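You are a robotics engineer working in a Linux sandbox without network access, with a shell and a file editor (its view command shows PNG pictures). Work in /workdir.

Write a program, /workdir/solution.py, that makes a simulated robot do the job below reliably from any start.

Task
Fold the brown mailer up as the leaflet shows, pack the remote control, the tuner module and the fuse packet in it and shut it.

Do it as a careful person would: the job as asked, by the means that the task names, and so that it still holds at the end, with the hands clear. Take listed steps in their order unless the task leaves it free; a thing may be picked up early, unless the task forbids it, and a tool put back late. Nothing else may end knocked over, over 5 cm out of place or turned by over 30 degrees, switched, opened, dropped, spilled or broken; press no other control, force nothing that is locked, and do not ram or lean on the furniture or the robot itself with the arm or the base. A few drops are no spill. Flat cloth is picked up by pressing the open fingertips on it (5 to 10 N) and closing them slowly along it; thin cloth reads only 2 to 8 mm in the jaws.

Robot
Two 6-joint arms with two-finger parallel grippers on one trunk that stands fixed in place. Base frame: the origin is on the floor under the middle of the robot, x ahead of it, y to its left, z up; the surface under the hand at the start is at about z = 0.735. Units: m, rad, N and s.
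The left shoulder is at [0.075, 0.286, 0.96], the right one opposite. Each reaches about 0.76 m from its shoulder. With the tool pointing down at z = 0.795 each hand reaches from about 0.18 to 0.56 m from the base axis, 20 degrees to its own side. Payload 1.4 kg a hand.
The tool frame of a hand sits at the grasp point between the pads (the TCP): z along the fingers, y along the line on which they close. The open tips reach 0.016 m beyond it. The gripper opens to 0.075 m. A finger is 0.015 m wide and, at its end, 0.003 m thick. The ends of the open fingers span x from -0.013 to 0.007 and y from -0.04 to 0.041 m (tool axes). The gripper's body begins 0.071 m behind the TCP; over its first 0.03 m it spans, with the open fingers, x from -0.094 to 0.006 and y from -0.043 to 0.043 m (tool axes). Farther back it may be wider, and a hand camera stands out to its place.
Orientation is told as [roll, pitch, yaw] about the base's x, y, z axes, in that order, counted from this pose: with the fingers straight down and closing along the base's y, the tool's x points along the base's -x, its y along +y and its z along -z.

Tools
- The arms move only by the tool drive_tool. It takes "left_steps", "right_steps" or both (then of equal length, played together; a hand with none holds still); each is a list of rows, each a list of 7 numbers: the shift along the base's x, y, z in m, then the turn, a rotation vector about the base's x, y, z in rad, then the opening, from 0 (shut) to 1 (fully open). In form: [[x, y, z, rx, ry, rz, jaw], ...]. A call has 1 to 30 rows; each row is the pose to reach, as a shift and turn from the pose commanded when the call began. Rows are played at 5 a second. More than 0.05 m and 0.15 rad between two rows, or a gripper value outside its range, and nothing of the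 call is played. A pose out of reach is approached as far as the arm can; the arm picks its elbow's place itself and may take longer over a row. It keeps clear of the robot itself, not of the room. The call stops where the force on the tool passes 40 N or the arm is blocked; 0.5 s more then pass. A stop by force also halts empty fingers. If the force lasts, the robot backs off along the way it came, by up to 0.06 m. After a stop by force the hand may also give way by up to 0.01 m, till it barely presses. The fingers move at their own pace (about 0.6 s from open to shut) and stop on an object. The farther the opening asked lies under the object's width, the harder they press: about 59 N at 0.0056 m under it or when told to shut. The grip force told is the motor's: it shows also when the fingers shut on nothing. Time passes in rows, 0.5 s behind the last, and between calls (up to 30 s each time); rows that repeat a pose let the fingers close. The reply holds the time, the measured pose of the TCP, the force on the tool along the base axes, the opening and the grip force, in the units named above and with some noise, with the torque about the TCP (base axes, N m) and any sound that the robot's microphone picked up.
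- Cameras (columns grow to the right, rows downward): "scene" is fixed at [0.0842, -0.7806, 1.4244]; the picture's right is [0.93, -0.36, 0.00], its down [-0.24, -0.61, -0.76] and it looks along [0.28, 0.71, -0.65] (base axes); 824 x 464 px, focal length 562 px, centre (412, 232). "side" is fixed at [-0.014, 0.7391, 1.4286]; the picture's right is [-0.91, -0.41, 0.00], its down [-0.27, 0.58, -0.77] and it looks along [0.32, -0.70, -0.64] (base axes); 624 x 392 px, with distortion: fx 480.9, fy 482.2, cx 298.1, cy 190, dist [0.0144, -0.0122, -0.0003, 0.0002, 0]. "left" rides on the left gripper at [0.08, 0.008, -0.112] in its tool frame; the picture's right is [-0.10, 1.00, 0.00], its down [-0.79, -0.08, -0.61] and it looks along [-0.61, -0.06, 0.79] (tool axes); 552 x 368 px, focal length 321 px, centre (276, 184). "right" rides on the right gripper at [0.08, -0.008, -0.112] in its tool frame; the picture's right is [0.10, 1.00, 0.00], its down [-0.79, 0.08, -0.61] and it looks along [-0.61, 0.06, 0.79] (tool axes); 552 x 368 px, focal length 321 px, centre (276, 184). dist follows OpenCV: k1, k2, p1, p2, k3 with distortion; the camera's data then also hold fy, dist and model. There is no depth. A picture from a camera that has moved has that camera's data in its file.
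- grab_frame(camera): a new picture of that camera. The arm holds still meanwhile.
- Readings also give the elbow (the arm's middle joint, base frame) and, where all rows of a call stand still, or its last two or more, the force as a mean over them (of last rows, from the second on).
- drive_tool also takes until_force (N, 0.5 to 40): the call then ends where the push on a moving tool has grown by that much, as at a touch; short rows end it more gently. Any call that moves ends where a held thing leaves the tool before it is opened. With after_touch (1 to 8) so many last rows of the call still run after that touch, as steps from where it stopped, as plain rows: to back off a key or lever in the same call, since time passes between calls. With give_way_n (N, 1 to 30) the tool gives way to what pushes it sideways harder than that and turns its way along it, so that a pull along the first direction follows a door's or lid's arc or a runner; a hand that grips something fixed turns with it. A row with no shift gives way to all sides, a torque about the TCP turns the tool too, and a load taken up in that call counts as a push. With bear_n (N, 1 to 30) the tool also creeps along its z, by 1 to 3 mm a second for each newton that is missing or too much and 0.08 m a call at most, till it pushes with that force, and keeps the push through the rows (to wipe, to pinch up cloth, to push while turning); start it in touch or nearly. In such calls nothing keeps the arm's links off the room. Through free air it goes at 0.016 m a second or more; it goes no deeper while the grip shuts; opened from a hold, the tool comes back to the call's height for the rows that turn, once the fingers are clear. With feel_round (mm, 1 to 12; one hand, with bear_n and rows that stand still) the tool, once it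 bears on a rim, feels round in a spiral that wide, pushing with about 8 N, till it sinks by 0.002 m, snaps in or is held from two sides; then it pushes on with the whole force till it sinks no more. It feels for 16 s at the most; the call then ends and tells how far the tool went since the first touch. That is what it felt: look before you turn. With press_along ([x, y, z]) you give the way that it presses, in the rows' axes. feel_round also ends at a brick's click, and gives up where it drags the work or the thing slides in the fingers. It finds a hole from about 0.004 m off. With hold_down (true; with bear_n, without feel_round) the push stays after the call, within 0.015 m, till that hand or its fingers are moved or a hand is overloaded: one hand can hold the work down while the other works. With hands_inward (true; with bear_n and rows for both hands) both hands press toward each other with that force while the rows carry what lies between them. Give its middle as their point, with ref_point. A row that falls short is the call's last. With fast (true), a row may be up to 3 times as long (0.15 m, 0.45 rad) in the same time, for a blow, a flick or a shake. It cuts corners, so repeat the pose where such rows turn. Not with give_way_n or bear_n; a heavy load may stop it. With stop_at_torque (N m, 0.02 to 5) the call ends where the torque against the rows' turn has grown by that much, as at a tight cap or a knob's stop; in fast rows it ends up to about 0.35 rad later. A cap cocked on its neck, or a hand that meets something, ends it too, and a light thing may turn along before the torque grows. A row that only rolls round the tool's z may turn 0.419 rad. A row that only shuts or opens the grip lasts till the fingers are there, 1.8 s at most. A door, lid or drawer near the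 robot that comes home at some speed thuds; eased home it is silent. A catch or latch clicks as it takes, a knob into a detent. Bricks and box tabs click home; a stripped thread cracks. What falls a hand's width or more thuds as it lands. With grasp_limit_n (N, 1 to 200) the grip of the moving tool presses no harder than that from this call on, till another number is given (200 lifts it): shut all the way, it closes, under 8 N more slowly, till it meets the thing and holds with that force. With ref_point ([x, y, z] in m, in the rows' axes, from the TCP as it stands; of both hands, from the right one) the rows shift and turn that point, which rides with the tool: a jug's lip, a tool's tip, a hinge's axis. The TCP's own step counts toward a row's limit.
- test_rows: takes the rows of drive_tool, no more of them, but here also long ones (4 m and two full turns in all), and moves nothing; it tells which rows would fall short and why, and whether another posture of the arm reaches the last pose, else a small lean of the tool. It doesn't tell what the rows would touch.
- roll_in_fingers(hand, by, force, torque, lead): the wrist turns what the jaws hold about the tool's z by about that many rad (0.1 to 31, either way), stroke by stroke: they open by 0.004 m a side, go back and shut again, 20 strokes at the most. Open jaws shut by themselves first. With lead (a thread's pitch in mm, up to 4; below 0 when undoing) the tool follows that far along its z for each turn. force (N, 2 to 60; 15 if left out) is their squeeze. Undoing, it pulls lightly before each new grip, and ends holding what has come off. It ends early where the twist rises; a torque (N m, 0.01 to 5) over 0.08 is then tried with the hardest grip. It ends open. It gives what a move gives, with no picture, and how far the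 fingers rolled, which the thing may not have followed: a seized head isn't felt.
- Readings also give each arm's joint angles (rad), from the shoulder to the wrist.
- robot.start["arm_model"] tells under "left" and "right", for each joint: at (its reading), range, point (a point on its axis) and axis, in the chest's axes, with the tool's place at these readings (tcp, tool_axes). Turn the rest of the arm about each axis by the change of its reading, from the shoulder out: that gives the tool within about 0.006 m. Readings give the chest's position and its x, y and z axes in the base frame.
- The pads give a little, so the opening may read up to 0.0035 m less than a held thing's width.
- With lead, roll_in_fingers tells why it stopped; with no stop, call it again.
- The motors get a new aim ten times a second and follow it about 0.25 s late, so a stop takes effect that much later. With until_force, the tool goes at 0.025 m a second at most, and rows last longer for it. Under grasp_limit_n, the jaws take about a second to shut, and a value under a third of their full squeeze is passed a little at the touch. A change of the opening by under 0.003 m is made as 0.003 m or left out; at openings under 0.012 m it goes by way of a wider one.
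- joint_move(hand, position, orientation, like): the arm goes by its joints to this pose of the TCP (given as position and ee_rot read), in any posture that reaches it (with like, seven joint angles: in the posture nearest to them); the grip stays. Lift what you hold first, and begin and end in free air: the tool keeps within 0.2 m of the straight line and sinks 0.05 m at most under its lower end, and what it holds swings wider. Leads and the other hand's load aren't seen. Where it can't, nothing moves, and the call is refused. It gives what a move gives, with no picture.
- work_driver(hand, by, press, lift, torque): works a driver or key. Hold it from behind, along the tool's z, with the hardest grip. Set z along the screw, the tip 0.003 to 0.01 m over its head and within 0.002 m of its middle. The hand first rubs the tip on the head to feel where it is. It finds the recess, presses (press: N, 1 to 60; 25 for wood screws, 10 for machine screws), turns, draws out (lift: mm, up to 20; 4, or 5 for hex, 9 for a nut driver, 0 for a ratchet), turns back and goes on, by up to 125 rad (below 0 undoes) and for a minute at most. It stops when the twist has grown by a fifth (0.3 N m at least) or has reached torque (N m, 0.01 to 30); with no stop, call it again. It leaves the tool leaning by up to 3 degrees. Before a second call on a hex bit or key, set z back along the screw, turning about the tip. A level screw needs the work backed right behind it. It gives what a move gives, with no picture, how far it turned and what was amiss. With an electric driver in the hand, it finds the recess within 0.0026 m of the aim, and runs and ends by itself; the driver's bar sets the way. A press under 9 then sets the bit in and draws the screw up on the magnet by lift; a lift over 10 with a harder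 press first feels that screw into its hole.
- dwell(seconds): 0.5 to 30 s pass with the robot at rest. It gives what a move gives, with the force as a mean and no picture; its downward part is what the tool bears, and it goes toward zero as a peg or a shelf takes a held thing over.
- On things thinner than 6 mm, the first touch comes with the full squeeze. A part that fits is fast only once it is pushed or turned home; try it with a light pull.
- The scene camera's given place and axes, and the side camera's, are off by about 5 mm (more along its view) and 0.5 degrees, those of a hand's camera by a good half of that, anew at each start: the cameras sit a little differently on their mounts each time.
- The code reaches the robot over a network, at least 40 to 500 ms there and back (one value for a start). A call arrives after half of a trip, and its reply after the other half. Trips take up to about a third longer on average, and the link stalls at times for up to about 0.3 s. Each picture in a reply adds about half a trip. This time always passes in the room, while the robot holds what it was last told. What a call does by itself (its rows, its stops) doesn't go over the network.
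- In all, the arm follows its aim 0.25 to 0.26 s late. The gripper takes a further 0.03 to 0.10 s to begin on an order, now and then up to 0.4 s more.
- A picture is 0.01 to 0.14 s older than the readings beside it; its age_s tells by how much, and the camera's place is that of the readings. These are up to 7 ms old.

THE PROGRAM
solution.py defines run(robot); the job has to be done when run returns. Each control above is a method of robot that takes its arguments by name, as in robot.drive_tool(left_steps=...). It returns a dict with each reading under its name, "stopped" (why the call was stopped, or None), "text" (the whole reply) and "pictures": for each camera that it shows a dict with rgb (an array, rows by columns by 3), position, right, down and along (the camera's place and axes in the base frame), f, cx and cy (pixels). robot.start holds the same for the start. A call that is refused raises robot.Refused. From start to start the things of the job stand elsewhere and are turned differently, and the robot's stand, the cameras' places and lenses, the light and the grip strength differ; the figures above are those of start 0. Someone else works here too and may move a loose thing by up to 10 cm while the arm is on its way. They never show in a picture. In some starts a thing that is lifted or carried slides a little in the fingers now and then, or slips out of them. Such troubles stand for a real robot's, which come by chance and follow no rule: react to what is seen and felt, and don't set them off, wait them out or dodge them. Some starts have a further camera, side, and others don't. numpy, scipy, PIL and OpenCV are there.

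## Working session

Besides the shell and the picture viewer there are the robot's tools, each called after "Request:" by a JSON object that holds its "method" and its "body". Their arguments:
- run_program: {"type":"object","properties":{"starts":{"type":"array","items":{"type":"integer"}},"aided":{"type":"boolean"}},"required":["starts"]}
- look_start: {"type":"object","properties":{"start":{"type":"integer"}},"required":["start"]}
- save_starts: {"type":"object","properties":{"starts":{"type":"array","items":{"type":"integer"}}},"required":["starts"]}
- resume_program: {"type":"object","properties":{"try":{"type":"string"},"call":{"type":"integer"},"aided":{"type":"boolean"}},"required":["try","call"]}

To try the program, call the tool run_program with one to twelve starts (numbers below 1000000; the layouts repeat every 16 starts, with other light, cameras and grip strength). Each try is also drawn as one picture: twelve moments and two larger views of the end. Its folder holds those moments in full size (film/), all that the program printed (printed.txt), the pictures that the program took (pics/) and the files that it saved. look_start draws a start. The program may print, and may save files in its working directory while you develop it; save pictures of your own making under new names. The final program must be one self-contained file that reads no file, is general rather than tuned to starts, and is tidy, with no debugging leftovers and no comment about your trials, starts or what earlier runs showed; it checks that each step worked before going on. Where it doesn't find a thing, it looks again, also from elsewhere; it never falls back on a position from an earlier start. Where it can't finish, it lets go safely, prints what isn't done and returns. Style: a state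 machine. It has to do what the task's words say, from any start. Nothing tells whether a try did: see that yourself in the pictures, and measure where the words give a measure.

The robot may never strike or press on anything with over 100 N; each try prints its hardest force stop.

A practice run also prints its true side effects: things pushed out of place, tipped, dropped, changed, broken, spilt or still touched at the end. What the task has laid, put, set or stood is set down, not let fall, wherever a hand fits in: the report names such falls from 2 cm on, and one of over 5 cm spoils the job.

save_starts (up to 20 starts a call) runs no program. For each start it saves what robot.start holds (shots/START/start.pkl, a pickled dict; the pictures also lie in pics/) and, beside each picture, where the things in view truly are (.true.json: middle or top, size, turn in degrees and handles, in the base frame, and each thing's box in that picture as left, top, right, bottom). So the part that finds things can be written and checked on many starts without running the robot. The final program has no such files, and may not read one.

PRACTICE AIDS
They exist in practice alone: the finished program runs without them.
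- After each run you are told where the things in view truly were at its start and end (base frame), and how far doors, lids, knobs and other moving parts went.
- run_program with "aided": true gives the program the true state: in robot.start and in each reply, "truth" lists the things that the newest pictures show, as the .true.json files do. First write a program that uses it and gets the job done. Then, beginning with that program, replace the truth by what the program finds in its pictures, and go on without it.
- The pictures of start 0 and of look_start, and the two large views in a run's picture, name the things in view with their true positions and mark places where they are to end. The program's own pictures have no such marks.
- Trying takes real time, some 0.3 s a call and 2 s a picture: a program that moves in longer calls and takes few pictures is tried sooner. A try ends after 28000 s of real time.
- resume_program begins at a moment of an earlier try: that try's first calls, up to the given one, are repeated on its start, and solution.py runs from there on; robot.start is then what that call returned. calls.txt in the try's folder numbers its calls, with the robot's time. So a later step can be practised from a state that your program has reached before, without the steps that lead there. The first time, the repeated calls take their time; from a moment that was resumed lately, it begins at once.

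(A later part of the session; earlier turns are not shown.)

Request:
{"method": "run_program", "body": {"starts": [300,301,302,303,304,305,306,307,308,309,310,311], "aided": true}}

```text
start 300: the program ran to its end; ended at 814 s after 371 calls; force stops 0; side effects: none; picture: runs/042_start300/film.png
truly, at the start (base frame, m): brown mailer middle [0.367, -0.02, 0.747], turned -90.0 degrees; remote control middle [0.41, 0.402, 0.754], turned 123.0 degrees; brown mailer inside top [0.371, -0.02, 0.749], turned -90.0 degrees; tuner module middle [0.517, -0.24, 0.754], turned 100.0 degrees; fuse packet middle [0.377, -0.439, 0.754], turned -29.0 degrees; brown mailer left outer wall middle [0.367, 0.114, 0.747], turned to 0.0 degrees (shut 90.0, open 0.0); brown mailer left front ear middle [0.276, 0.1, 0.747], turned to -0.0 degrees (shut 90.0, open 0.0); brown mailer left wall top middle [0.367, 0.153, 0.747], turned to -0.0 degrees (shut 90.0, open 0.0); brown mailer left inner wall middle [0.367, 0.191, 0.747], turned to -0.0 degrees (shut 90.0, open 0.0); brown mailer front wall middle [0.275, -0.02, 0.747], turned to 0.0 degrees (shut 90.0, open 0.0); brown mailer left back ear middle [0.458, 0.1, 0.747], turned to 0.0 degrees (shut 90.0, open 0.0); black work board middle [0.447, -0.02, 0.74], turned -90.0 degrees; brown mailer back wall middle [0.459, -0.02, 0.747], turned to -0.0 degrees (shut 90.0, open 0.0); brown mailer right inner wall middle [0.367, -0.231, 0.747], turned to -0.0 degrees (shut 90.0, open 0.0); brown mailer right wall top middle [0.367, -0.193, 0.747], turned to -0.0 degrees (shut 90.0, open 0.0); brown mailer right outer wall middle [0.367, -0.154, 0.747], turned to 0.0 degrees (shut 90.0, open 0.0)
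truly, at the end (base frame, m): brown mailer middle [0.404, -0.003, 0.747], turned -89.0 degrees; tuner module middle [0.408, -0.007, 0.773], turned 180.0 degrees; fuse packet middle [0.412, -0.005, 0.789], turned 1.0 degrees; brown mailer right lid wing middle [0.404, -0.089, 0.837], turned to 92.8 degrees (shut 90.0, open 0.0); brown mailer left lid wing middle [0.402, 0.083, 0.837], turned to 92.8 degrees (shut 90.0, open 0.0); brown mailer right wall top middle [0.405, -0.098, 0.819], turned to 90.0 degrees (shut 90.0, open 0.0); brown mailer left wall top middle [0.402, 0.092, 0.819], turned to 88.7 degrees (shut 90.0, open 0.0); brown mailer right outer wall middle [0.405, -0.101, 0.783], turned to 89.6 degrees (shut 90.0, open 0.0); brown mailer left outer wall middle [0.402, 0.096, 0.783], turned to 89.6 degrees (shut 90.0, open 0.0); brown mailer right front ear middle [0.374, -0.098, 0.781], turned to 89.5 degrees (shut 90.0, open 0.0); brown mailer right inner wall middle [0.405, -0.094, 0.784], turned to 89.4 degrees (shut 90.0, open 0.0); brown mailer left front ear middle [0.371, 0.092, 0.781], turned to 89.5 degrees (shut 90.0, open 0.0); brown mailer left inner wall middle [0.402, 0.088, 0.784], turned to 90.7 degrees (shut 90.0, open 0.0); brown mailer tuck flap middle [0.351, -0.004, 0.882], turned to 65.1 degrees (shut 90.0, open 0.0); brown mailer lid middle [0.421, -0.003, 0.856], turned to 47.1 degrees (shut 90.0, open 0.0); brown mailer front wall middle [0.348, -0.004, 0.783], turned to 90.6 degrees (shut 90.0, open 0.0)
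truly, parts that move: brown mailer left outer wall turns from 90 (shut) to 0 (open) degrees: 0 at the start, 0 to 90.4 on the way, 89.6 at the end; brown mailer left front ear turns from 90 (shut) to 0 (open) degrees: -0 at the start, -1.6 to 167.6 on the way, 89.5 at the end; brown mailer left wall top turns from 90 (shut) to 0 (open) degrees: -0 at the start, -0 to 89.7 on the way, 88.7 at the end; brown mailer left inner wall turns from 90 (shut) to 0 (open) degrees: -0 at the start, -0 to 125 on the way, 90.7 at the end; brown mailer front wall turns from 90 (shut) to 0 (open) degrees: 0 at the start, 0 to 135.3 on the way, 90.6 at the end; brown mailer left back ear turns from 90 (shut) to 0 (open) degrees: 0 at the start, 0 to 172 on the way, 89.5 at the end; brown mailer back wall turns from 90 (shut) to 0 (open) degrees: -0 at the start, -0.2 to 91.1 on the way, 91.1 at the end; brown mailer right inner wall turns from 90 (shut) to 0 (open) degrees: -0 at the start, -0 to 124.1 on the way, 89.4 at the end

start 301: the program ran to its end; ended at 631 s after 382 calls; force stops 0; side effects: none; picture: runs/042_start301/film.png
truly, at the start (base frame, m): brown mailer middle [0.361, -0.002, 0.747], turned -91.0 degrees; remote control middle [0.435, 0.416, 0.754], turned -142.0 degrees; brown mailer inside top [0.365, -0.002, 0.749], turned -91.0 degrees; tuner module middle [0.471, -0.368, 0.754], turned 106.0 degrees; fuse packet middle [0.304, -0.357, 0.754], turned 150.0 degrees; brown mailer right inner wall middle [0.359, -0.214, 0.747], turned to -0.0 degrees (shut 90.0, open 0.0); brown mailer left front ear middle [0.272, 0.119, 0.747], turned to -0.0 degrees (shut 90.0, open 0.0); brown mailer right wall top middle [0.359, -0.175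, 0.747], turned to -0.0 degrees (shut 90.0, open 0.0); brown mailer front wall middle [0.269, -0.001, 0.747], turned to 0.0 degrees (shut 90.0, open 0.0); brown mailer right outer wall middle [0.359, -0.136, 0.747], turned to 0.0 degrees (shut 90.0, open 0.0); brown mailer left outer wall middle [0.362, 0.132, 0.747], turned to 0.0 degrees (shut 90.0, open 0.0); brown mailer right front ear middle [0.269, -0.122, 0.747], turned to -0.0 degrees (shut 90.0, open 0.0); brown mailer left wall top middle [0.363, 0.17, 0.747], turned to -0.0 degrees (shut 90.0, open 0.0); brown mailer left inner wall middle [0.363, 0.209, 0.747], turned to -0.0 degrees (shut 90.0, open 0.0); brown mailer right back ear middle [0.45, -0.124, 0.747], turned to 0.0 degrees (shut 90.0, open 0.0); brown mailer left back ear middle [0.453, 0.117, 0.747], turned to 0.0 degrees (shut 90.0, open 0.0)
truly, at the end (base frame, m): brown mailer middle [0.396, 0.007, 0.747], turned -89.0 degrees; remote control middle [0.405, 0.009, 0.757], turned -179.0 degrees; brown mailer inside top [0.4, 0.007, 0.749], turned -89.0 degrees; tuner module middle [0.403, -0.001, 0.773], turned -179.0 degrees; fuse packet middle [0.402, 0.006, 0.789], turned 180.0 degrees; brown mailer right lid wing middle [0.397, -0.079, 0.838], turned to 91.6 degrees (shut 90.0, open 0.0); brown mailer left lid wing middle [0.394, 0.093, 0.838], turned to 92.6 degrees (shut 90.0, open 0.0); brown mailer right wall top middle [0.397, -0.088, 0.818], turned to 90.4 degrees (shut 90.0, open 0.0); brown mailer left wall top middle [0.395, 0.102, 0.819], turned to 88.4 degrees (shut 90.0, open 0.0); brown mailer right outer wall middle [0.397, -0.091, 0.783], turned to 89.6 degrees (shut 90.0, open 0.0); brown mailer left outer wall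 middle [0.395, 0.106, 0.783], turned to 89.6 degrees (shut 90.0, open 0.0); brown mailer right inner wall middle [0.397, -0.084, 0.784], turned to 89.0 degrees (shut 90.0, open 0.0); brown mailer right front ear middle [0.367, -0.088, 0.781], turned to 89.5 degrees (shut 90.0, open 0.0); brown mailer left front ear middle [0.364, 0.102, 0.781], turned to 89.5 degrees (shut 90.0, open 0.0); brown mailer left inner wall middle [0.395, 0.098, 0.784], turned to 91.0 degrees (shut 90.0, open 0.0); brown mailer tuck flap middle [0.345, 0.006, 0.884], turned to 64.9 degrees (shut 90.0, open 0.0)
truly, parts that move: brown mailer right inner wall turns from 90 (shut) to 0 (open) degrees: -0 at the start, -0 to 124 on the way, 89 at the end; brown mailer left front ear turns from 90 (shut) to 0 (open) degrees: -0 at the start, -1.2 to 172 on the way, 89.5 at the end; brown mailer right wall top turns from 90 (shut) to 0 (open) degrees: -0 at the start, -0 to 91.8 on the way, 90.4 at the end; brown mailer front wall turns from 90 (shut) to 0 (open) degrees: 0 at the start, 0 to 134.9 on the way, 90.6 at the end; brown mailer right outer wall turns from 90 (shut) to 0 (open) degrees: 0 at the start, 0 to 90.4 on the way, 89.6 at the end; brown mailer left outer wall turns from 90 (shut) to 0 (open) degrees: 0 at the start, 0 to 90.3 on the way, 89.6 at the end; brown mailer right front ear turns from 90 (shut) to 0 (open) degrees: -0 at the start, -1.2 to 171.5 on the way, 89.5 at the end; brown mailer left wall top turns from 90 (shut) to 0 (open) degrees: -0 at the start, -0 to 89.8 on the way, 88.4 at the end

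start 302: the program ran to its end; ended at 470 s after 278 calls; force stops 0; side effects: none; picture: runs/042_start302/film.png
truly, at the start (base frame, m): brown mailer middle [0.367, -0.07, 0.747], turned -90.0 degrees; remote control middle [0.37, 0.34, 0.754], turned 83.0 degrees; brown mailer inside top [0.371, -0.07, 0.749], turned -90.0 degrees; tuner module middle [0.579, -0.333, 0.754], turned -142.0 degrees; fuse packet middle [0.45, -0.409, 0.754], turned -147.0 degrees; brown mailer left inner wall middle [0.367, 0.141, 0.747], turned to -0.0 degrees (shut 90.0, open 0.0); brown mailer right inner wall middle [0.367, -0.281, 0.747], turned to -0.0 degrees (shut 90.0, open 0.0); brown mailer left wall top middle [0.367, 0.103, 0.747], turned to -0.0 degrees (shut 90.0, open 0.0); brown mailer right wall top middle [0.367, -0.243, 0.747], turned to -0.0 degrees (shut 90.0, open 0.0); brown mailer left outer wall middle [0.367, 0.064, 0.747], turned to 0.0 degrees (shut 90.0, open 0.0); brown mailer left front ear middle [0.276, 0.05, 0.747], turned to -0.0 degrees (shut 90.0, open 0.0); brown mailer right outer wall middle [0.367, -0.204, 0.747], turned to 0.0 degrees (shut 90.0, open 0.0); brown mailer right front ear middle [0.276, -0.19, 0.747], turned to -0.0 degrees (shut 90.0, open 0.0); brown mailer left back ear middle [0.458, 0.05, 0.747], turned to 0.0 degrees (shut 90.0, open 0.0)
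truly, at the end (base frame, m): brown mailer middle [0.282, 0.103, 0.747], turned -118.0 degrees; remote control middle [0.287, 0.104, 0.757], turned -28.0 degrees; tuner module middle [0.409, -0.052, 0.754], turned -2.0 degrees; fuse packet middle [0.45, -0.409, 0.754], turned -147.0 degrees; brown mailer left lid wing middle [0.383, 0.178, 0.873], turned to -1.2 degrees (shut 90.0, open 0.0); brown mailer tuck flap middle [0.325, 0.08, 0.96], turned to 1.0 degrees (shut 90.0, open 0.0); brown mailer left wall top middle [0.327, 0.187, 0.819], turned to 90.0 degrees (shut 90.0, open 0.0); brown mailer lid middle [0.329, 0.078, 0.873], turned to 1.3 degrees (shut 90.0, open 0.0); brown mailer left outer wall middle [0.329, 0.19, 0.783], turned to 89.6 degrees (shut 90.0, open 0.0); brown mailer front wall middle [0.232, 0.13, 0.783], turned to 89.5 degrees (shut 90.0, open 0.0); brown mailer back wall middle [0.332, 0.077, 0.783], turned to 91.1 degrees (shut 90.0, open 0.0); brown mailer right lid wing middle [0.275, -0.022, 0.873], turned to 1.1 degrees (shut 90.0, open 0.0); brown mailer right wall top middle [0.237, 0.019, 0.818], turned to 90.9 degrees (shut 90.0, open 0.0); brown mailer right inner wall middle [0.239, 0.022, 0.783], turned to 88.5 degrees (shut 90.0, open 0.0); brown mailer right outer wall middle [0.236, 0.016, 0.783], turned to 89.6 degrees (shut 90.0, open 0.0); black work board middle [0.447, -0.07, 0.74], turned -90.0 degrees
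truly, parts that move: brown mailer left inner wall turns from 90 (shut) to 0 (open) degrees: -0 at the start, -0 to 123.8 on the way, 89.4 at the end; brown mailer right inner wall turns from 90 (shut) to 0 (open) degrees: -0 at the start, -0 to 124.3 on the way, 88.5 at the end; brown mailer left wall top turns from 90 (shut) to 0 (open) degrees: -0 at the start, -0 to 91 on the way, 90 at the end; brown mailer right wall top turns from 90 (shut) to 0 (open) degrees: -0 at the start, -0 to 91.7 on the way, 90.9 at the end; brown mailer left outer wall turns from 90 (shut) to 0 (open) degrees: 0 at the start, 0 to 90.4 on the way, 89.6 at the end; brown mailer left front ear turns from 90 (shut) to 0 (open) degrees: -0 at the start, -1.9 to 172 on the way, 89.5 at the end; brown mailer right outer wall turns from 90 (shut) to 0 (open) degrees: 0 at the start, -0.1 to 90.4 on the way, 89.6 at the end; brown mailer right front ear turns from 90 (shut) to 0 (open) degrees: -0 at the start, -1.9 to 171.4 on the way, 89.5 at the end

start 303: the program ran to its end; ended at 747 s after 409 calls; force stops 0; side effects: none; picture: runs/042_start303/film.png
truly, at the start (base frame, m): brown mailer middle [0.412, 0.04, 0.747], turned -89.0 degrees; remote control middle [0.466, 0.417, 0.754], turned 109.0 degrees; brown mailer inside top [0.416, 0.04, 0.749], turned -89.0 degrees; tuner module middle [0.615, -0.301, 0.754], turned -157.0 degrees; fuse packet middle [0.444, -0.306, 0.754], turned -99.0 degrees; brown mailer right front ear middle [0.322, -0.081, 0.747], turned to -0.0 degrees (shut 90.0, open 0.0); brown mailer front wall middle [0.32, 0.039, 0.747], turned to 0.0 degrees (shut 90.0, open 0.0); brown mailer left front ear middle [0.32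, 0.159, 0.747], turned to -0.0 degrees (shut 90.0, open 0.0); brown mailer right wall top middle [0.413, -0.133, 0.747], turned to -0.0 degrees (shut 90.0, open 0.0); brown mailer right outer wall middle [0.413, -0.094, 0.747], turned to 0.0 degrees (shut 90.0, open 0.0); brown mailer right inner wall middle [0.414, -0.171, 0.747], turned to -0.0 degrees (shut 90.0, open 0.0); brown mailer left outer wall middle [0.41, 0.174, 0.747], turned to 0.0 degrees (shut 90.0, open 0.0); brown mailer left wall top middle [0.41, 0.213, 0.747], turned to -0.0 degrees (shut 90.0, open 0.0); brown mailer left inner wall middle [0.409, 0.251, 0.747], turned to -0.0 degrees (shut 90.0, open 0.0); black work board middle [0.492, 0.041, 0.74], turned -89.0 degrees; brown mailer left back ear middle [0.501, 0.161, 0.747], turned to 0.0 degrees (shut 90.0, open 0.0)
truly, at the end (base frame, m): brown mailer middle [0.401, -0.002, 0.747], turned -92.0 degrees; brown mailer left lid wing middle [0.402, 0.084, 0.836], turned to 91.9 degrees (shut 90.0, open 0.0); brown mailer right lid wing middle [0.397, -0.087, 0.836], turned to 92.7 degrees (shut 90.0, open 0.0); brown mailer left wall top middle [0.404, 0.094, 0.819], turned to 89.6 degrees (shut 90.0, open 0.0); brown mailer right wall top middle [0.398, -0.097, 0.819], turned to 88.4 degrees (shut 90.0, open 0.0); brown mailer left outer wall middle [0.404, 0.097, 0.783], turned to 89.6 degrees (shut 90.0, open 0.0); brown mailer right outer wall middle [0.398, -0.1, 0.783], turned to 89.6 degrees (shut 90.0, open 0.0); brown mailer left front ear middle [0.373, 0.094, 0.781], turned to 89.5 degrees (shut 90.0, open 0.0); brown mailer left inner wall middle [0.404, 0.09, 0.784], turned to 89.8 degrees (shut 90.0, open 0.0); brown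 mailer right front ear middle [0.367, -0.096, 0.781], turned to 89.9 degrees (shut 90.0, open 0.0); brown mailer right inner wall middle [0.398, -0.093, 0.784], turned to 91.0 degrees (shut 90.0, open 0.0); brown mailer tuck flap middle [0.346, 0.0, 0.882], turned to 61.4 degrees (shut 90.0, open 0.0); brown mailer lid middle [0.417, -0.002, 0.855], turned to 48.2 degrees (shut 90.0, open 0.0); brown mailer front wall middle [0.345, 0.0, 0.783], turned to 90.6 degrees (shut 90.0, open 0.0); brown mailer back wall middle [0.458, -0.003, 0.783], turned to 89.5 degrees (shut 90.0, open 0.0); black work board middle [0.492, 0.04, 0.74], turned -89.0 degrees
truly, parts that move: brown mailer right front ear turns from 90 (shut) to 0 (open) degrees: -0 at the start, -2.8 to 172 on the way, 89.9 at the end; brown mailer front wall turns from 90 (shut) to 0 (open) degrees: 0 at the start, 0 to 136 on the way, 90.6 at the end; brown mailer left front ear turns from 90 (shut) to 0 (open) degrees: -0 at the start, -2.8 to 172 on the way, 89.5 at the end; brown mailer right wall top turns from 90 (shut) to 0 (open) degrees: -0 at the start, -0 to 90.5 on the way, 88.4 at the end; brown mailer right outer wall turns from 90 (shut) to 0 (open) degrees: 0 at the start, 0 to 90.4 on the way, 89.6 at the end; brown mailer right inner wall turns from 90 (shut) to 0 (open) degrees: -0 at the start, -0 to 124 on the way, 91 at the end; brown mailer left outer wall turns from 90 (shut) to 0 (open) degrees: 0 at the start, 0 to 90.4 on the way, 89.6 at the end; brown mailer left wall top turns from 90 (shut) to 0 (open) degrees: -0 at the start, -0 to 91 on the way, 89.6 at the end

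start 304: the program ran to its end; ended at 626 s after 346 calls; force stops 0; side effects: none; picture: runs/042_start304/film.png
truly, at the start (base frame, m): brown mailer middle [0.317, -0.02, 0.747], turned -90.0 degrees; remote control middle [0.418, 0.393, 0.754], turned 67.0 degrees; brown mailer inside top [0.321, -0.02, 0.749], turned -90.0 degrees; tuner module middle [0.506, -0.393, 0.754], turned 96.0 degrees; fuse packet middle [0.272, -0.408, 0.754], turned -114.0 degrees; brown mailer right inner wall middle [0.317, -0.231, 0.747], turned to -0.0 degrees (shut 90.0, open 0.0); brown mailer left front ear middle [0.226, 0.1, 0.747], turned to -0.0 degrees (shut 90.0, open 0.0); brown mailer left outer wall middle [0.317, 0.114, 0.747], turned to 0.0 degrees (shut 90.0, open 0.0); brown mailer right wall top middle [0.317, -0.193, 0.747], turned to -0.0 degrees (shut 90.0, open 0.0); brown mailer front wall middle [0.225, -0.02, 0.747], turned to 0.0 degrees (shut 90.0, open 0.0); brown mailer left wall top middle [0.317, 0.153, 0.747], turned to -0.0 degrees (shut 90.0, open 0.0); brown mailer right outer wall middle [0.317, -0.154, 0.747], turned to 0.0 degrees (shut 90.0, open 0.0); brown mailer left inner wall middle [0.317, 0.191, 0.747], turned to -0.0 degrees (shut 90.0, open 0.0); brown mailer right back ear middle [0.408, -0.14, 0.747], turned to 0.0 degrees (shut 90.0, open 0.0); brown mailer left back ear middle [0.408, 0.1, 0.747], turned to 0.0 degrees (shut 90.0, open 0.0); black work board middle [0.397, -0.02, 0.74], turned -90.0 degrees
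truly, at the end (base frame, m): brown mailer middle [0.398, -0.001, 0.747], turned -90.0 degrees; brown mailer right wall top middle [0.398, -0.097, 0.818], turned to 90.3 degrees (shut 90.0, open 0.0); brown mailer left wall top middle [0.399, 0.094, 0.819], turned to 88.7 degrees (shut 90.0, open 0.0); brown mailer right outer wall middle [0.398, -0.1, 0.783], turned to 89.6 degrees (shut 90.0, open 0.0); brown mailer right inner wall middle [0.398, -0.093, 0.784], turned to 89.1 degrees (shut 90.0, open 0.0); brown mailer right lid wing middle [0.399, -0.087, 0.79], turned to 93.9 degrees (shut 90.0, open 0.0); brown mailer left outer wall middle [0.399, 0.097, 0.783], turned to 89.6 degrees (shut 90.0, open 0.0); brown mailer left inner wall middle [0.399, 0.09, 0.784], turned to 90.7 degrees (shut 90.0, open 0.0); brown mailer left lid wing middle [0.4, 0.085, 0.79], turned to 92.2 degrees (shut 90.0, open 0.0); brown mailer lid middle [0.398, -0.001, 0.816], turned to 91.3 degrees (shut 90.0, open 0.0); brown mailer front wall middle [0.341, -0.001, 0.783], turned to 89.3 degrees (shut 90.0, open 0.0); brown mailer tuck flap middle [0.344, -0.001, 0.782], turned to 88.3 degrees (shut 90.0, open 0.0); black work board middle [0.397, -0.02, 0.74], turned -90.0 degrees; brown mailer back wall middle [0.454, -0.002, 0.783], turned to 91.1 degrees (shut 90.0, open 0.0)
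truly, parts that move: brown mailer right inner wall turns from 90 (shut) to 0 (open) degrees: -0 at the start, -0 to 124 on the way, 89.1 at the end; brown mailer left front ear turns from 90 (shut) to 0 (open) degrees: -0 at the start, -1.1 to 172 on the way, 89.5 at the end; brown mailer left outer wall turns from 90 (shut) to 0 (open) degrees: 0 at the start, 0 to 90.4 on the way, 89.6 at the end; brown mailer right wall top turns from 90 (shut) to 0 (open) degrees: -0 at the start, -0 to 92.2 on the way, 90.3 at the end; brown mailer front wall turns from 90 (shut) to 0 (open) degrees: 0 at the start, 0 to 134.3 on the way, 89.3 at the end; brown mailer left wall top turns from 90 (shut) to 0 (open) degrees: -0 at the start, -0.1 to 89.7 on the way, 88.7 at the end; brown mailer right outer wall turns from 90 (shut) to 0 (open) degrees: 0 at the start, 0 to 90.4 on the way, 89.6 at the end; brown mailer left inner wall turns from 90 (shut) to 0 (open) degrees: -0 at the start, -0 to 123.6 on the way, 90.7 at the end

start 305: the program ran to its end; ended at 721 s after 400 calls; force stops 0; side effects: none; picture: runs/042_start305/film.png
truly, at the start (base frame, m): brown mailer middle [0.409, -0.105, 0.747], turned -90.0 degrees; remote control middle [0.395, 0.272, 0.754], turned 8.0 degrees; brown mailer inside top [0.413, -0.105, 0.749], turned -90.0 degrees; tuner module middle [0.574, -0.333, 0.754], turned -23.0 degrees; fuse packet middle [0.409, -0.456, 0.754], turned 109.0 degrees; brown mailer right front ear middle [0.318, -0.224, 0.747], turned to -0.0 degrees (shut 90.0, open 0.0); brown mailer left front ear middle [0.319, 0.016, 0.747], turned to -0.0 degrees (shut 90.0, open 0.0); brown mailer right outer wall middle [0.408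, -0.239, 0.747], turned to 0.0 degrees (shut 90.0, open 0.0); brown mailer right wall top middle [0.408, -0.278, 0.747], turned to -0.0 degrees (shut 90.0, open 0.0); brown mailer front wall middle [0.317, -0.104, 0.747], turned to 0.0 degrees (shut 90.0, open 0.0); brown mailer right inner wall middle [0.408, -0.316, 0.747], turned to -0.0 degrees (shut 90.0, open 0.0); brown mailer left outer wall middle [0.409, 0.029, 0.747], turned to 0.0 degrees (shut 90.0, open 0.0); brown mailer left wall top middle [0.409, 0.068, 0.747], turned to -0.0 degrees (shut 90.0, open 0.0); brown mailer left inner wall middle [0.41, 0.106, 0.747], turned to -0.0 degrees (shut 90.0, open 0.0); brown mailer right back ear middle [0.499, -0.225, 0.747], turned to 0.0 degrees (shut 90.0, open 0.0); brown mailer left back ear middle [0.5, 0.015, 0.747], turned to 0.0 degrees (shut 90.0, open 0.0)
truly, at the end (base frame, m): brown mailer middle [0.384, -0.028, 0.747], turned -87.0 degrees; remote control middle [0.39, -0.027, 0.757], turned 3.0 degrees; brown mailer inside top [0.388, -0.028, 0.749], turned -87.0 degrees; tuner module middle [0.387, -0.042, 0.773], turned -177.0 degrees; fuse packet middle [0.39, -0.03, 0.789], turned -177.0 degrees; brown mailer right lid wing middle [0.389, -0.115, 0.839], turned to 90.5 degrees (shut 90.0, open 0.0); brown mailer left lid wing middle [0.38, 0.057, 0.839], turned to 92.6 degrees (shut 90.0, open 0.0); brown mailer right wall top middle [0.39, -0.123, 0.819], turned to 88.0 degrees (shut 90.0, open 0.0); brown mailer left wall top middle [0.379, 0.067, 0.819], turned to 88.2 degrees (shut 90.0, open 0.0); brown mailer right outer wall middle [0.39, -0.127, 0.783], turned to 89.6 degrees (shut 90.0, open 0.0); brown mailer left outer wall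 middle [0.379, 0.07, 0.783], turned to 89.6 degrees (shut 90.0, open 0.0); brown mailer left front ear middle [0.348, 0.065, 0.781], turned to 89.5 degrees (shut 90.0, open 0.0); brown mailer right front ear middle [0.359, -0.125, 0.781], turned to 89.5 degrees (shut 90.0, open 0.0); brown mailer right inner wall middle [0.389, -0.12, 0.784], turned to 91.4 degrees (shut 90.0, open 0.0); brown mailer left inner wall middle [0.379, 0.063, 0.784], turned to 91.2 degrees (shut 90.0, open 0.0); brown mailer tuck flap middle [0.335, -0.031, 0.886], turned to 66.3 degrees (shut 90.0, open 0.0)
truly, parts that move: brown mailer right front ear turns from 90 (shut) to 0 (open) degrees: -0 at the start, -2.2 to 171.1 on the way, 89.5 at the end; brown mailer left front ear turns from 90 (shut) to 0 (open) degrees: -0 at the start, -2.2 to 172 on the way, 89.5 at the end; brown mailer right outer wall turns from 90 (shut) to 0 (open) degrees: 0 at the start, 0 to 90.4 on the way, 89.6 at the end; brown mailer right wall top turns from 90 (shut) to 0 (open) degrees: -0 at the start, -0.1 to 90.9 on the way, 88 at the end; brown mailer front wall turns from 90 (shut) to 0 (open) degrees: 0 at the start, 0 to 135.7 on the way, 90.6 at the end; brown mailer right inner wall turns from 90 (shut) to 0 (open) degrees: -0 at the start, -0 to 123.8 on the way, 91.4 at the end; brown mailer left outer wall turns from 90 (shut) to 0 (open) degrees: 0 at the start, 0 to 90.4 on the way, 89.6 at the end; brown mailer left wall top turns from 90 (shut) to 0 (open) degrees: -0 at the start, -0.1 to 90.1 on the way, 88.2 at the end

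start 306: the program ran to its end; ended at 800 s after 411 calls; force stops 0; side effects: none; picture: runs/042_start306/film.png
truly, at the start (base frame, m): brown mailer middle [0.41, -0.087, 0.747], turned -89.0 degrees; remote control middle [0.469, 0.34, 0.754], turned -163.0 degrees; brown mailer inside top [0.414, -0.087, 0.749], turned -89.0 degrees; tuner module middle [0.599, -0.318, 0.754], turned 122.0 degrees; fuse packet middle [0.389, -0.507, 0.754], turned 56.0 degrees; brown mailer right front ear middle [0.321, -0.208, 0.747], turned to -0.0 degrees (shut 90.0, open 0.0); brown mailer right wall top middle [0.412, -0.26, 0.747], turned to -0.0 degrees (shut 90.0, open 0.0); brown mailer right outer wall middle [0.412, -0.221, 0.747], turned to 0.0 degrees (shut 90.0, open 0.0); brown mailer right inner wall middle [0.413, -0.298, 0.747], turned to -0.0 degrees (shut 90.0, open 0.0); brown mailer front wall middle [0.318, -0.088, 0.747], turned to 0.0 degrees (shut 90.0, open 0.0); brown mailer right back ear middle [0.502, -0.206, 0.747], turned to 0.0 degrees (shut 90.0, open 0.0); black work board middle [0.49, -0.086, 0.74], turned -89.0 degrees; brown mailer back wall middle [0.502, -0.086, 0.747], turned to -0.0 degrees (shut 90.0, open 0.0); brown mailer left front ear middle [0.318, 0.032, 0.747], turned to -0.0 degrees (shut 90.0, open 0.0); brown mailer right lid wing middle [0.594, -0.198, 0.747], turned to 0.0 degrees (shut 90.0, open 0.0); brown mailer left outer wall middle [0.409, 0.047, 0.747], turned to 0.0 degrees (shut 90.0, open 0.0)
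truly, at the end (base frame, m): brown mailer middle [0.392, -0.03, 0.747], turned -90.0 degrees; remote control middle [0.397, -0.023, 0.757], turned 178.0 degrees; brown mailer inside top [0.396, -0.03, 0.749], turned -90.0 degrees; tuner module middle [0.398, -0.041, 0.773], turned -180.0 degrees; fuse packet middle [0.4, -0.033, 0.789], turned -180.0 degrees; brown mailer left lid wing middle [0.394, 0.055, 0.844], turned to 93.7 degrees (shut 90.0, open 0.0); brown mailer right lid wing middle [0.394, -0.115, 0.844], turned to 93.5 degrees (shut 90.0, open 0.0); brown mailer left wall top middle [0.392, 0.065, 0.818], turned to 91.0 degrees (shut 90.0, open 0.0); brown mailer right wall top middle [0.392, -0.125, 0.819], turned to 89.8 degrees (shut 90.0, open 0.0); brown mailer left outer wall middle [0.392, 0.069, 0.783], turned to 89.6 degrees (shut 90.0, open 0.0); brown mailer left front ear middle [0.361, 0.065, 0.781], turned to 89.5 degrees (shut 90.0, open 0.0); brown mailer right outer wall middle [0.392, -0.128, 0.783], turned to 89.6 degrees (shut 90.0, open 0.0); brown mailer left inner wall middle [0.392, 0.061, 0.783], turned to 88.5 degrees (shut 90.0, open 0.0); brown mailer right front ear middle [0.361, -0.125, 0.781], turned to 89.5 degrees (shut 90.0, open 0.0); brown mailer right inner wall middle [0.392, -0.121, 0.784], turned to 89.6 degrees (shut 90.0, open 0.0); brown mailer tuck flap middle [0.349, -0.03, 0.894], turned to 67.2 degrees (shut 90.0, open 0.0)
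truly, parts that move: brown mailer right front ear turns from 90 (shut) to 0 (open) degrees: -0 at the start, -1.2 to 172 on the way, 89.5 at the end; brown mailer right wall top turns from 90 (shut) to 0 (open) degrees: -0 at the start, -0 to 91.9 on the way, 89.8 at the end; brown mailer right outer wall turns from 90 (shut) to 0 (open) degrees: 0 at the start, 0 to 90.4 on the way, 89.6 at the end; brown mailer right inner wall turns from 90 (shut) to 0 (open) degrees: -0 at the start, -0 to 124.3 on the way, 89.6 at the end; brown mailer front wall turns from 90 (shut) to 0 (open) degrees: 0 at the start, 0 to 135 on the way, 90.6 at the end; brown mailer right back ear turns from 90 (shut) to 0 (open) degrees: 0 at the start, 0 to 172 on the way, 89.5 at the end; brown mailer back wall turns from 90 (shut) to 0 (open) degrees: -0 at the start, -0.2 to 91.1 on the way, 89.4 at the end; brown mailer left front ear turns from 90 (shut) to 0 (open) degrees: -0 at the start, -1.2 to 172 on the way, 89.5 at the end

start 307: the program ran to its end; ended at 692 s after 394 calls; force stops 0; side effects: none; picture: runs/042_start307/film.png
truly, at the start (base frame, m): brown mailer middle [0.362, 0.1, 0.747], turned -90.0 degrees; remote control middle [0.403, 0.491, 0.754], turned 94.0 degrees; brown mailer inside top [0.366, 0.1, 0.749], turned -90.0 degrees; tuner module middle [0.561, -0.256, 0.754], turned 95.0 degrees; fuse packet middle [0.282, -0.236, 0.754], turned 47.0 degrees; brown mailer right front ear middle [0.271, -0.02, 0.747], turned to -0.0 degrees (shut 90.0, open 0.0); brown mailer right wall top middle [0.362, -0.073, 0.747], turned to -0.0 degrees (shut 90.0, open 0.0); brown mailer right outer wall middle [0.362, -0.034, 0.747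], turned to 0.0 degrees (shut 90.0, open 0.0); brown mailer right inner wall middle [0.362, -0.111, 0.747], turned to -0.0 degrees (shut 90.0, open 0.0); brown mailer front wall middle [0.27, 0.1, 0.747], turned to 0.0 degrees (shut 90.0, open 0.0); brown mailer right back ear middle [0.453, -0.02, 0.747], turned to 0.0 degrees (shut 90.0, open 0.0); brown mailer left front ear middle [0.271, 0.22, 0.747], turned to -0.0 degrees (shut 90.0, open 0.0); brown mailer left outer wall middle [0.362, 0.234, 0.747], turned to 0.0 degrees (shut 90.0, open 0.0); brown mailer left wall top middle [0.362, 0.273, 0.747], turned to -0.0 degrees (shut 90.0, open 0.0); brown mailer back wall middle [0.454, 0.1, 0.747], turned to -0.0 degrees (shut 90.0, open 0.0); black work board middle [0.442, 0.1, 0.74], turned -90.0 degrees
truly, at the end (base frame, m): brown mailer middle [0.331, 0.019, 0.747], turned -71.0 degrees; brown mailer right wall top middle [0.362, -0.071, 0.819], turned to 89.8 degrees (shut 90.0, open 0.0); brown mailer left wall top middle [0.3, 0.109, 0.819], turned to 89.2 degrees (shut 90.0, open 0.0); brown mailer right outer wall middle [0.363, -0.074, 0.783], turned to 89.6 degrees (shut 90.0, open 0.0); brown mailer right lid wing middle [0.36, -0.062, 0.79], turned to 92.0 degrees (shut 90.0, open 0.0); brown mailer right inner wall middle [0.36, -0.068, 0.784], turned to 89.7 degrees (shut 90.0, open 0.0); brown mailer left outer wall middle [0.299, 0.112, 0.783], turned to 89.6 degrees (shut 90.0, open 0.0); brown mailer left inner wall middle [0.301, 0.105, 0.784], turned to 90.2 degrees (shut 90.0, open 0.0); brown mailer left lid wing middle [0.305, 0.1, 0.79], turned to 93.0 degrees (shut 90.0, open 0.0); brown mailer lid middle [0.331, 0.019, 0.816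], turned to 91.3 degrees (shut 90.0, open 0.0); brown mailer front wall middle [0.277, 0.0, 0.783], turned to 89.3 degrees (shut 90.0, open 0.0); brown mailer back wall middle [0.384, 0.037, 0.783], turned to 91.1 degrees (shut 90.0, open 0.0); black work board middle [0.442, 0.1, 0.74], turned -90.0 degrees
truly, parts that move: brown mailer right front ear turns from 90 (shut) to 0 (open) degrees: -0 at the start, -1.9 to 172 on the way, 89.5 at the end; brown mailer right wall top turns from 90 (shut) to 0 (open) degrees: -0 at the start, -0 to 91.2 on the way, 89.8 at the end; brown mailer right outer wall turns from 90 (shut) to 0 (open) degrees: 0 at the start, 0 to 90.4 on the way, 89.6 at the end; brown mailer right inner wall turns from 90 (shut) to 0 (open) degrees: -0 at the start, -0 to 124 on the way, 89.7 at the end; brown mailer front wall turns from 90 (shut) to 0 (open) degrees: 0 at the start, 0 to 135.5 on the way, 89.3 at the end; brown mailer right back ear turns from 90 (shut) to 0 (open) degrees: 0 at the start, 0 to 172 on the way, 89.5 at the end; brown mailer left front ear turns from 90 (shut) to 0 (open) degrees: -0 at the start, -1.9 to 172 on the way, 89.5 at the end; brown mailer left outer wall turns from 90 (shut) to 0 (open) degrees: 0 at the start, -0.3 to 90.4 on the way, 89.6 at the end

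start 308: the program ran to its end; ended at 709 s after 392 calls; force stops 0; side effects: none; picture: runs/042_start308/film.png
truly, at the start (base frame, m): brown mailer middle [0.317, -0.02, 0.747], turned -90.0 degrees; remote control middle [0.407, 0.367, 0.754], turned -4.0 degrees; brown mailer inside top [0.321, -0.02, 0.749], turned -90.0 degrees; tuner module middle [0.477, -0.262, 0.754], turned 171.0 degrees; fuse packet middle [0.402, -0.429, 0.754], turned 85.0 degrees; brown mailer right inner wall middle [0.317, -0.231, 0.747], turned to -0.0 degrees (shut 90.0, open 0.0); brown mailer right wall top middle [0.317, -0.193, 0.747], turned to -0.0 degrees (shut 90.0, open 0.0); brown mailer right outer wall middle [0.317, -0.154, 0.747], turned to 0.0 degrees (shut 90.0, open 0.0); brown mailer left front ear middle [0.226, 0.1, 0.747], turned to -0.0 degrees (shut 90.0, open 0.0); brown mailer left outer wall middle [0.317, 0.114, 0.747], turned to 0.0 degrees (shut 90.0, open 0.0); brown mailer front wall middle [0.225, -0.02, 0.747], turned to 0.0 degrees (shut 90.0, open 0.0); brown mailer right back ear middle [0.408, -0.14, 0.747], turned to 0.0 degrees (shut 90.0, open 0.0); brown mailer left wall top middle [0.317, 0.153, 0.747], turned to -0.0 degrees (shut 90.0, open 0.0); brown mailer right front ear middle [0.226, -0.14, 0.747], turned to -0.0 degrees (shut 90.0, open 0.0); brown mailer left inner wall middle [0.317, 0.191, 0.747], turned to -0.0 degrees (shut 90.0, open 0.0); brown mailer left back ear middle [0.408, 0.1, 0.747], turned to 0.0 degrees (shut 90.0, open 0.0)
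truly, at the end (base frame, m): brown mailer middle [0.386, -0.012, 0.747], turned -98.0 degrees; tuner module middle [0.383, -0.026, 0.773], turned 171.0 degrees; fuse packet middle [0.389, -0.014, 0.789], turned 171.0 degrees; brown mailer left lid wing middle [0.399, 0.075, 0.84], turned to 88.3 degrees (shut 90.0, open 0.0); brown mailer right lid wing middle [0.374, -0.097, 0.84], turned to 92.1 degrees (shut 90.0, open 0.0); brown mailer left wall top middle [0.4, 0.082, 0.819], turned to 88.9 degrees (shut 90.0, open 0.0); brown mailer right wall top middle [0.373, -0.106, 0.819], turned to 89.5 degrees (shut 90.0, open 0.0); brown mailer left outer wall middle [0.4, 0.085, 0.783], turned to 89.6 degrees (shut 90.0, open 0.0); brown mailer right outer wall middle [0.372, -0.11, 0.783], turned to 89.6 degrees (shut 90.0, open 0.0); brown mailer left front ear middle [0.369, 0.086, 0.782], turned to 89.5 degrees (shut 90.0, open 0.0); brown mailer left inner wall middle [0.399, 0.078, 0.784], turned to 90.5 degrees (shut 90.0, open 0.0); brown mailer right front ear middle [0.342, -0.102, 0.782], turned to 89.5 degrees (shut 90.0, open 0.0); brown mailer right inner wall middle [0.373, -0.103, 0.784], turned to 89.9 degrees (shut 90.0, open 0.0); brown mailer tuck flap middle [0.338, -0.005, 0.887], turned to 66.6 degrees (shut 90.0, open 0.0); brown mailer lid middle [0.405, -0.015, 0.858], turned to 43.9 degrees (shut 90.0, open 0.0); brown mailer front wall middle [0.33, -0.004, 0.783], turned to 89.9 degrees (shut 90.0, open 0.0)
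truly, parts that move: brown mailer right inner wall turns from 90 (shut) to 0 (open) degrees: -0 at the start, -0 to 124.2 on the way, 89.9 at the end; brown mailer right wall top turns from 90 (shut) to 0 (open) degrees: -0 at the start, -0.1 to 91.9 on the way, 89.5 at the end; brown mailer right outer wall turns from 90 (shut) to 0 (open) degrees: 0 at the start, 0 to 90.4 on the way, 89.6 at the end; brown mailer left front ear turns from 90 (shut) to 0 (open) degrees: -0 at the start, -1.9 to 172 on the way, 89.5 at the end; brown mailer left outer wall turns from 90 (shut) to 0 (open) degrees: 0 at the start, -0.1 to 90.4 on the way, 89.6 at the end; brown mailer front wall turns from 90 (shut) to 0 (open) degrees: 0 at the start, 0 to 135.5 on the way, 89.9 at the end; brown mailer right back ear turns from 90 (shut) to 0 (open) degrees: 0 at the start, 0 to 172 on the way, 89.5 at the end; brown mailer left wall top turns from 90 (shut) to 0 (open) degrees: -0 at the start, -0 to 89.9 on the way, 88.9 at the end

start 309: the program ran to its end; ended at 751 s after 379 calls; force stops 0; side effects: none; picture: runs/042_start309/film.png
truly, at the start (base frame, m): brown mailer middle [0.417, -0.02, 0.747], turned -90.0 degrees; remote control middle [0.424, 0.367, 0.754], turned -68.0 degrees; brown mailer inside top [0.421, -0.02, 0.749], turned -90.0 degrees; tuner module middle [0.599, -0.338, 0.754], turned 10.0 degrees; fuse packet middle [0.553, -0.439, 0.754], turned 62.0 degrees; brown mailer left inner wall middle [0.417, 0.191, 0.747], turned to -0.0 degrees (shut 90.0, open 0.0); brown mailer left wall top middle [0.417, 0.153, 0.747], turned to -0.0 degrees (shut 90.0, open 0.0); brown mailer left front ear middle [0.326, 0.1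, 0.747], turned to -0.0 degrees (shut 90.0, open 0.0); brown mailer left outer wall middle [0.417, 0.114, 0.747], turned to 0.0 degrees (shut 90.0, open 0.0); brown mailer right inner wall middle [0.417, -0.231, 0.747], turned to -0.0 degrees (shut 90.0, open 0.0); brown mailer right wall top middle [0.417, -0.193, 0.747], turned to -0.0 degrees (shut 90.0, open 0.0); brown mailer right front ear middle [0.326, -0.14, 0.747], turned to -0.0 degrees (shut 90.0, open 0.0); brown mailer left back ear middle [0.508, 0.1, 0.747], turned to 0.0 degrees (shut 90.0, open 0.0); brown mailer right outer wall middle [0.417, -0.154, 0.747], turned to 0.0 degrees (shut 90.0, open 0.0)
truly, at the end (base frame, m): brown mailer middle [0.398, -0.008, 0.747], turned -88.0 degrees; brown mailer right lid wing middle [0.4, -0.093, 0.838], turned to 93.0 degrees (shut 90.0, open 0.0); brown mailer left lid wing middle [0.395, 0.078, 0.838], turned to 92.8 degrees (shut 90.0, open 0.0); brown mailer right wall top middle [0.401, -0.103, 0.819], turned to 89.2 degrees (shut 90.0, open 0.0); brown mailer left wall top middle [0.395, 0.087, 0.819], turned to 88.1 degrees (shut 90.0, open 0.0); brown mailer right outer wall middle [0.401, -0.106, 0.783], turned to 89.6 degrees (shut 90.0, open 0.0); brown mailer left outer wall middle [0.395, 0.091, 0.783], turned to 89.6 degrees (shut 90.0, open 0.0); brown mailer right inner wall middle [0.401, -0.099, 0.784], turned to 90.3 degrees (shut 90.0, open 0.0); brown mailer right front ear middle [0.37, -0.104, 0.781], turned to 89.5 degrees (shut 90.0, open 0.0); brown mailer left front ear middle [0.364, 0.086, 0.781], turned to 89.5 degrees (shut 90.0, open 0.0); brown mailer left inner wall middle [0.395, 0.084, 0.784], turned to 91.3 degrees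 (shut 90.0, open 0.0); brown mailer tuck flap middle [0.348, -0.009, 0.884], turned to 67.4 degrees (shut 90.0, open 0.0); brown mailer lid middle [0.416, -0.007, 0.857], turned to 45.6 degrees (shut 90.0, open 0.0); brown mailer front wall middle [0.342, -0.009, 0.783], turned to 90.6 degrees (shut 90.0, open 0.0); black work board middle [0.497, -0.02, 0.74], turned -90.0 degrees
truly, parts that move: brown mailer left inner wall turns from 90 (shut) to 0 (open) degrees: -0 at the start, -0 to 123 on the way, 91.3 at the end; brown mailer left wall top turns from 90 (shut) to 0 (open) degrees: -0 at the start, -0.1 to 89.9 on the way, 88.1 at the end; brown mailer left front ear turns from 90 (shut) to 0 (open) degrees: -0 at the start, -1.4 to 172 on the way, 89.5 at the end; brown mailer left outer wall turns from 90 (shut) to 0 (open) degrees: 0 at the start, 0 to 90.3 on the way, 89.6 at the end; brown mailer right inner wall turns from 90 (shut) to 0 (open) degrees: -0 at the start, -0 to 123.4 on the way, 90.3 at the end; brown mailer right wall top turns from 90 (shut) to 0 (open) degrees: -0 at the start, -0 to 91.4 on the way, 89.2 at the end; brown mailer right front ear turns from 90 (shut) to 0 (open) degrees: -0 at the start, -1.4 to 172 on the way, 89.5 at the end; brown mailer left back ear turns from 90 (shut) to 0 (open) degrees: 0 at the start, 0 to 172 on the way, 89.5 at the end

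start 310: the program ran to its end; ended at 620 s after 354 calls; force stops 0; side effects: none; picture: runs/042_start310/film.png
truly, at the start (base frame, m): brown mailer middle [0.31, -0.045, 0.747], turned -91.0 degrees; remote control middle [0.323, 0.356, 0.754], turned -44.0 degrees; brown mailer inside top [0.314, -0.045, 0.749], turned -91.0 degrees; tuner module middle [0.469, -0.282, 0.754], turned -169.0 degrees; fuse packet middle [0.266, -0.371, 0.754], turned -103.0 degrees; brown mailer right wall top middle [0.307, -0.218, 0.747], turned to -0.0 degrees (shut 90.0, open 0.0); brown mailer right outer wall middle [0.308, -0.179, 0.747], turned to 0.0 degrees (shut 90.0, open 0.0); brown mailer right inner wall middle [0.307, -0.256, 0.747], turned to -0.0 degrees (shut 90.0, open 0.0); brown mailer right back ear middle [0.399, -0.167, 0.747], turned to 0.0 degrees (shut 90.0, open 0.0); brown mailer right front ear middle [0.217, -0.164, 0.747], turned to -0.0 degrees (shut 90.0, open 0.0); brown mailer left outer wall middle [0.312, 0.089, 0.747], turned to 0.0 degrees (shut 90.0, open 0.0); brown mailer left front ear middle [0.221, 0.077, 0.747], turned to -0.0 degrees (shut 90.0, open 0.0); brown mailer right lid wing middle [0.49, -0.161, 0.747], turned to 0.0 degrees (shut 90.0, open 0.0); brown mailer left wall top middle [0.313, 0.128, 0.747], turned to -0.0 degrees (shut 90.0, open 0.0); brown mailer back wall middle [0.402, -0.046, 0.747], turned to -0.0 degrees (shut 90.0, open 0.0); brown mailer left inner wall middle [0.313, 0.166, 0.747], turned to -0.0 degrees (shut 90.0, open 0.0)
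truly, at the end (base frame, m): brown mailer middle [0.39, -0.011, 0.747], turned -92.0 degrees; brown mailer right wall top middle [0.386, -0.106, 0.819], turned to 90.0 degrees (shut 90.0, open 0.0); brown mailer left wall top middle [0.394, 0.084, 0.819], turned to 88.5 degrees (shut 90.0, open 0.0); brown mailer right outer wall middle [0.386, -0.11, 0.783], turned to 89.6 degrees (shut 90.0, open 0.0); brown mailer left outer wall middle [0.394, 0.087, 0.783], turned to 89.6 degrees (shut 90.0, open 0.0); brown mailer right inner wall middle [0.386, -0.103, 0.784], turned to 89.4 degrees (shut 90.0, open 0.0); brown mailer left inner wall middle [0.394, 0.08, 0.784], turned to 90.9 degrees (shut 90.0, open 0.0); brown mailer left lid wing middle [0.395, 0.074, 0.79], turned to 93.8 degrees (shut 90.0, open 0.0); brown mailer lid middle [0.39, -0.011, 0.816], turned to 91.3 degrees (shut 90.0, open 0.0); brown mailer front wall middle [0.333, -0.009, 0.783], turned to 89.3 degrees (shut 90.0, open 0.0); black work board middle [0.39, -0.046, 0.74], turned -91.0 degrees; brown mailer back wall middle [0.446, -0.014, 0.783], turned to 91.1 degrees (shut 90.0, open 0.0)
truly, parts that move: brown mailer right wall top turns from 90 (shut) to 0 (open) degrees: -0 at the start, -0 to 92 on the way, 90 at the end; brown mailer right outer wall turns from 90 (shut) to 0 (open) degrees: 0 at the start, 0 to 90.3 on the way, 89.6 at the end; brown mailer right inner wall turns from 90 (shut) to 0 (open) degrees: -0 at the start, -0 to 123.2 on the way, 89.4 at the end; brown mailer right back ear turns from 90 (shut) to 0 (open) degrees: 0 at the start, 0 to 172 on the way, 89.5 at the end; brown mailer right front ear turns from 90 (shut) to 0 (open) degrees: -0 at the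 start, -3.1 to 172 on the way, 89.5 at the end; brown mailer left outer wall turns from 90 (shut) to 0 (open) degrees: 0 at the start, 0 to 90.3 on the way, 89.6 at the end; brown mailer left front ear turns from 90 (shut) to 0 (open) degrees: -0 at the start, -3.1 to 172 on the way, 89.5 at the end; brown mailer right lid wing turns from 90 (shut) to 0 (open) degrees: 0 at the start, -1.5 to 163.3 on the way, 93.1 at the end

start 311: the program ran to its end; ended at 653 s after 364 calls; force stops 0; side effects: none; picture: runs/042_start311/film.png
truly, at the start (base frame, m): brown mailer middle [0.412, -0.028, 0.747], turned -90.0 degrees; remote control middle [0.399, 0.334, 0.754], turned 65.0 degrees; brown mailer inside top [0.416, -0.028, 0.749], turned -90.0 degrees; tuner module middle [0.544, -0.389, 0.754], turned 32.0 degrees; fuse packet middle [0.38, -0.353, 0.754], turned -96.0 degrees; brown mailer left front ear middle [0.321, 0.092, 0.747], turned to -0.0 degrees (shut 90.0, open 0.0); brown mailer front wall middle [0.32, -0.028, 0.747], turned to 0.0 degrees (shut 90.0, open 0.0); brown mailer right front ear middle [0.322, -0.148, 0.747], turned to -0.0 degrees (shut 90.0, open 0.0); brown mailer left outer wall middle [0.412, 0.106, 0.747], turned to 0.0 degrees (shut 90.0, open 0.0); brown mailer left wall top middle [0.412, 0.145, 0.747], turned to -0.0 degrees (shut 90.0, open 0.0); brown mailer right outer wall middle [0.412, -0.162, 0.747], turned to 0.0 degrees (shut 90.0, open 0.0); brown mailer right wall top middle [0.412, -0.2, 0.747], turned to -0.0 degrees (shut 90.0, open 0.0); brown mailer left inner wall middle [0.412, 0.184, 0.747], turned to -0.0 degrees (shut 90.0, open 0.0); brown mailer right inner wall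 middle [0.412, -0.239, 0.747], turned to -0.0 degrees (shut 90.0, open 0.0); brown mailer left back ear middle [0.503, 0.093, 0.747], turned to 0.0 degrees (shut 90.0, open 0.0); brown mailer right back ear middle [0.503, -0.148, 0.747], turned to 0.0 degrees (shut 90.0, open 0.0)
truly, at the end (base frame, m): brown mailer middle [0.397, -0.004, 0.747], turned -87.0 degrees; brown mailer right wall top middle [0.403, -0.099, 0.819], turned to 90.0 degrees (shut 90.0, open 0.0); brown mailer left wall top middle [0.391, 0.091, 0.819], turned to 89.2 degrees (shut 90.0, open 0.0); brown mailer right outer wall middle [0.403, -0.102, 0.783], turned to 89.6 degrees (shut 90.0, open 0.0); brown mailer left outer wall middle [0.391, 0.094, 0.783], turned to 89.6 degrees (shut 90.0, open 0.0); brown mailer right inner wall middle [0.402, -0.095, 0.784], turned to 89.4 degrees (shut 90.0, open 0.0); brown mailer right lid wing middle [0.404, -0.089, 0.79], turned to 93.5 degrees (shut 90.0, open 0.0); brown mailer left inner wall middle [0.391, 0.087, 0.784], turned to 90.2 degrees (shut 90.0, open 0.0); brown mailer lid middle [0.397, -0.004, 0.816], turned to 91.3 degrees (shut 90.0, open 0.0); brown mailer front wall middle [0.34, -0.007, 0.783], turned to 89.3 degrees (shut 90.0, open 0.0); brown mailer back wall middle [0.453, -0.001, 0.783], turned to 91.1 degrees (shut 90.0, open 0.0); black work board middle [0.492, -0.028, 0.74], turned -90.0 degrees
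truly, parts that move: brown mailer left front ear turns from 90 (shut) to 0 (open) degrees: -0 at the start, -1.2 to 172 on the way, 89.5 at the end; brown mailer front wall turns from 90 (shut) to 0 (open) degrees: 0 at the start, 0 to 135.1 on the way, 89.3 at the end; brown mailer right front ear turns from 90 (shut) to 0 (open) degrees: -0 at the start, -1.2 to 172 on the way, 89.5 at the end; brown mailer left outer wall turns from 90 (shut) to 0 (open) degrees: 0 at the start, -0.2 to 90.4 on the way, 89.6 at the end; brown mailer left wall top turns from 90 (shut) to 0 (open) degrees: -0 at the start, -0 to 90.1 on the way, 89.2 at the end; brown mailer right outer wall turns from 90 (shut) to 0 (open) degrees: 0 at the start, 0 to 90.4 on the way, 89.6 at the end; brown mailer right wall top turns from 90 (shut) to 0 (open) degrees: -0 at the start, -0.1 to 91.6 on the way, 90 at the end; brown mailer left inner wall turns from 90 (shut) to 0 (open) degrees: -0 at the start, -0 to 124.1 on the way, 90.2 at the end
```

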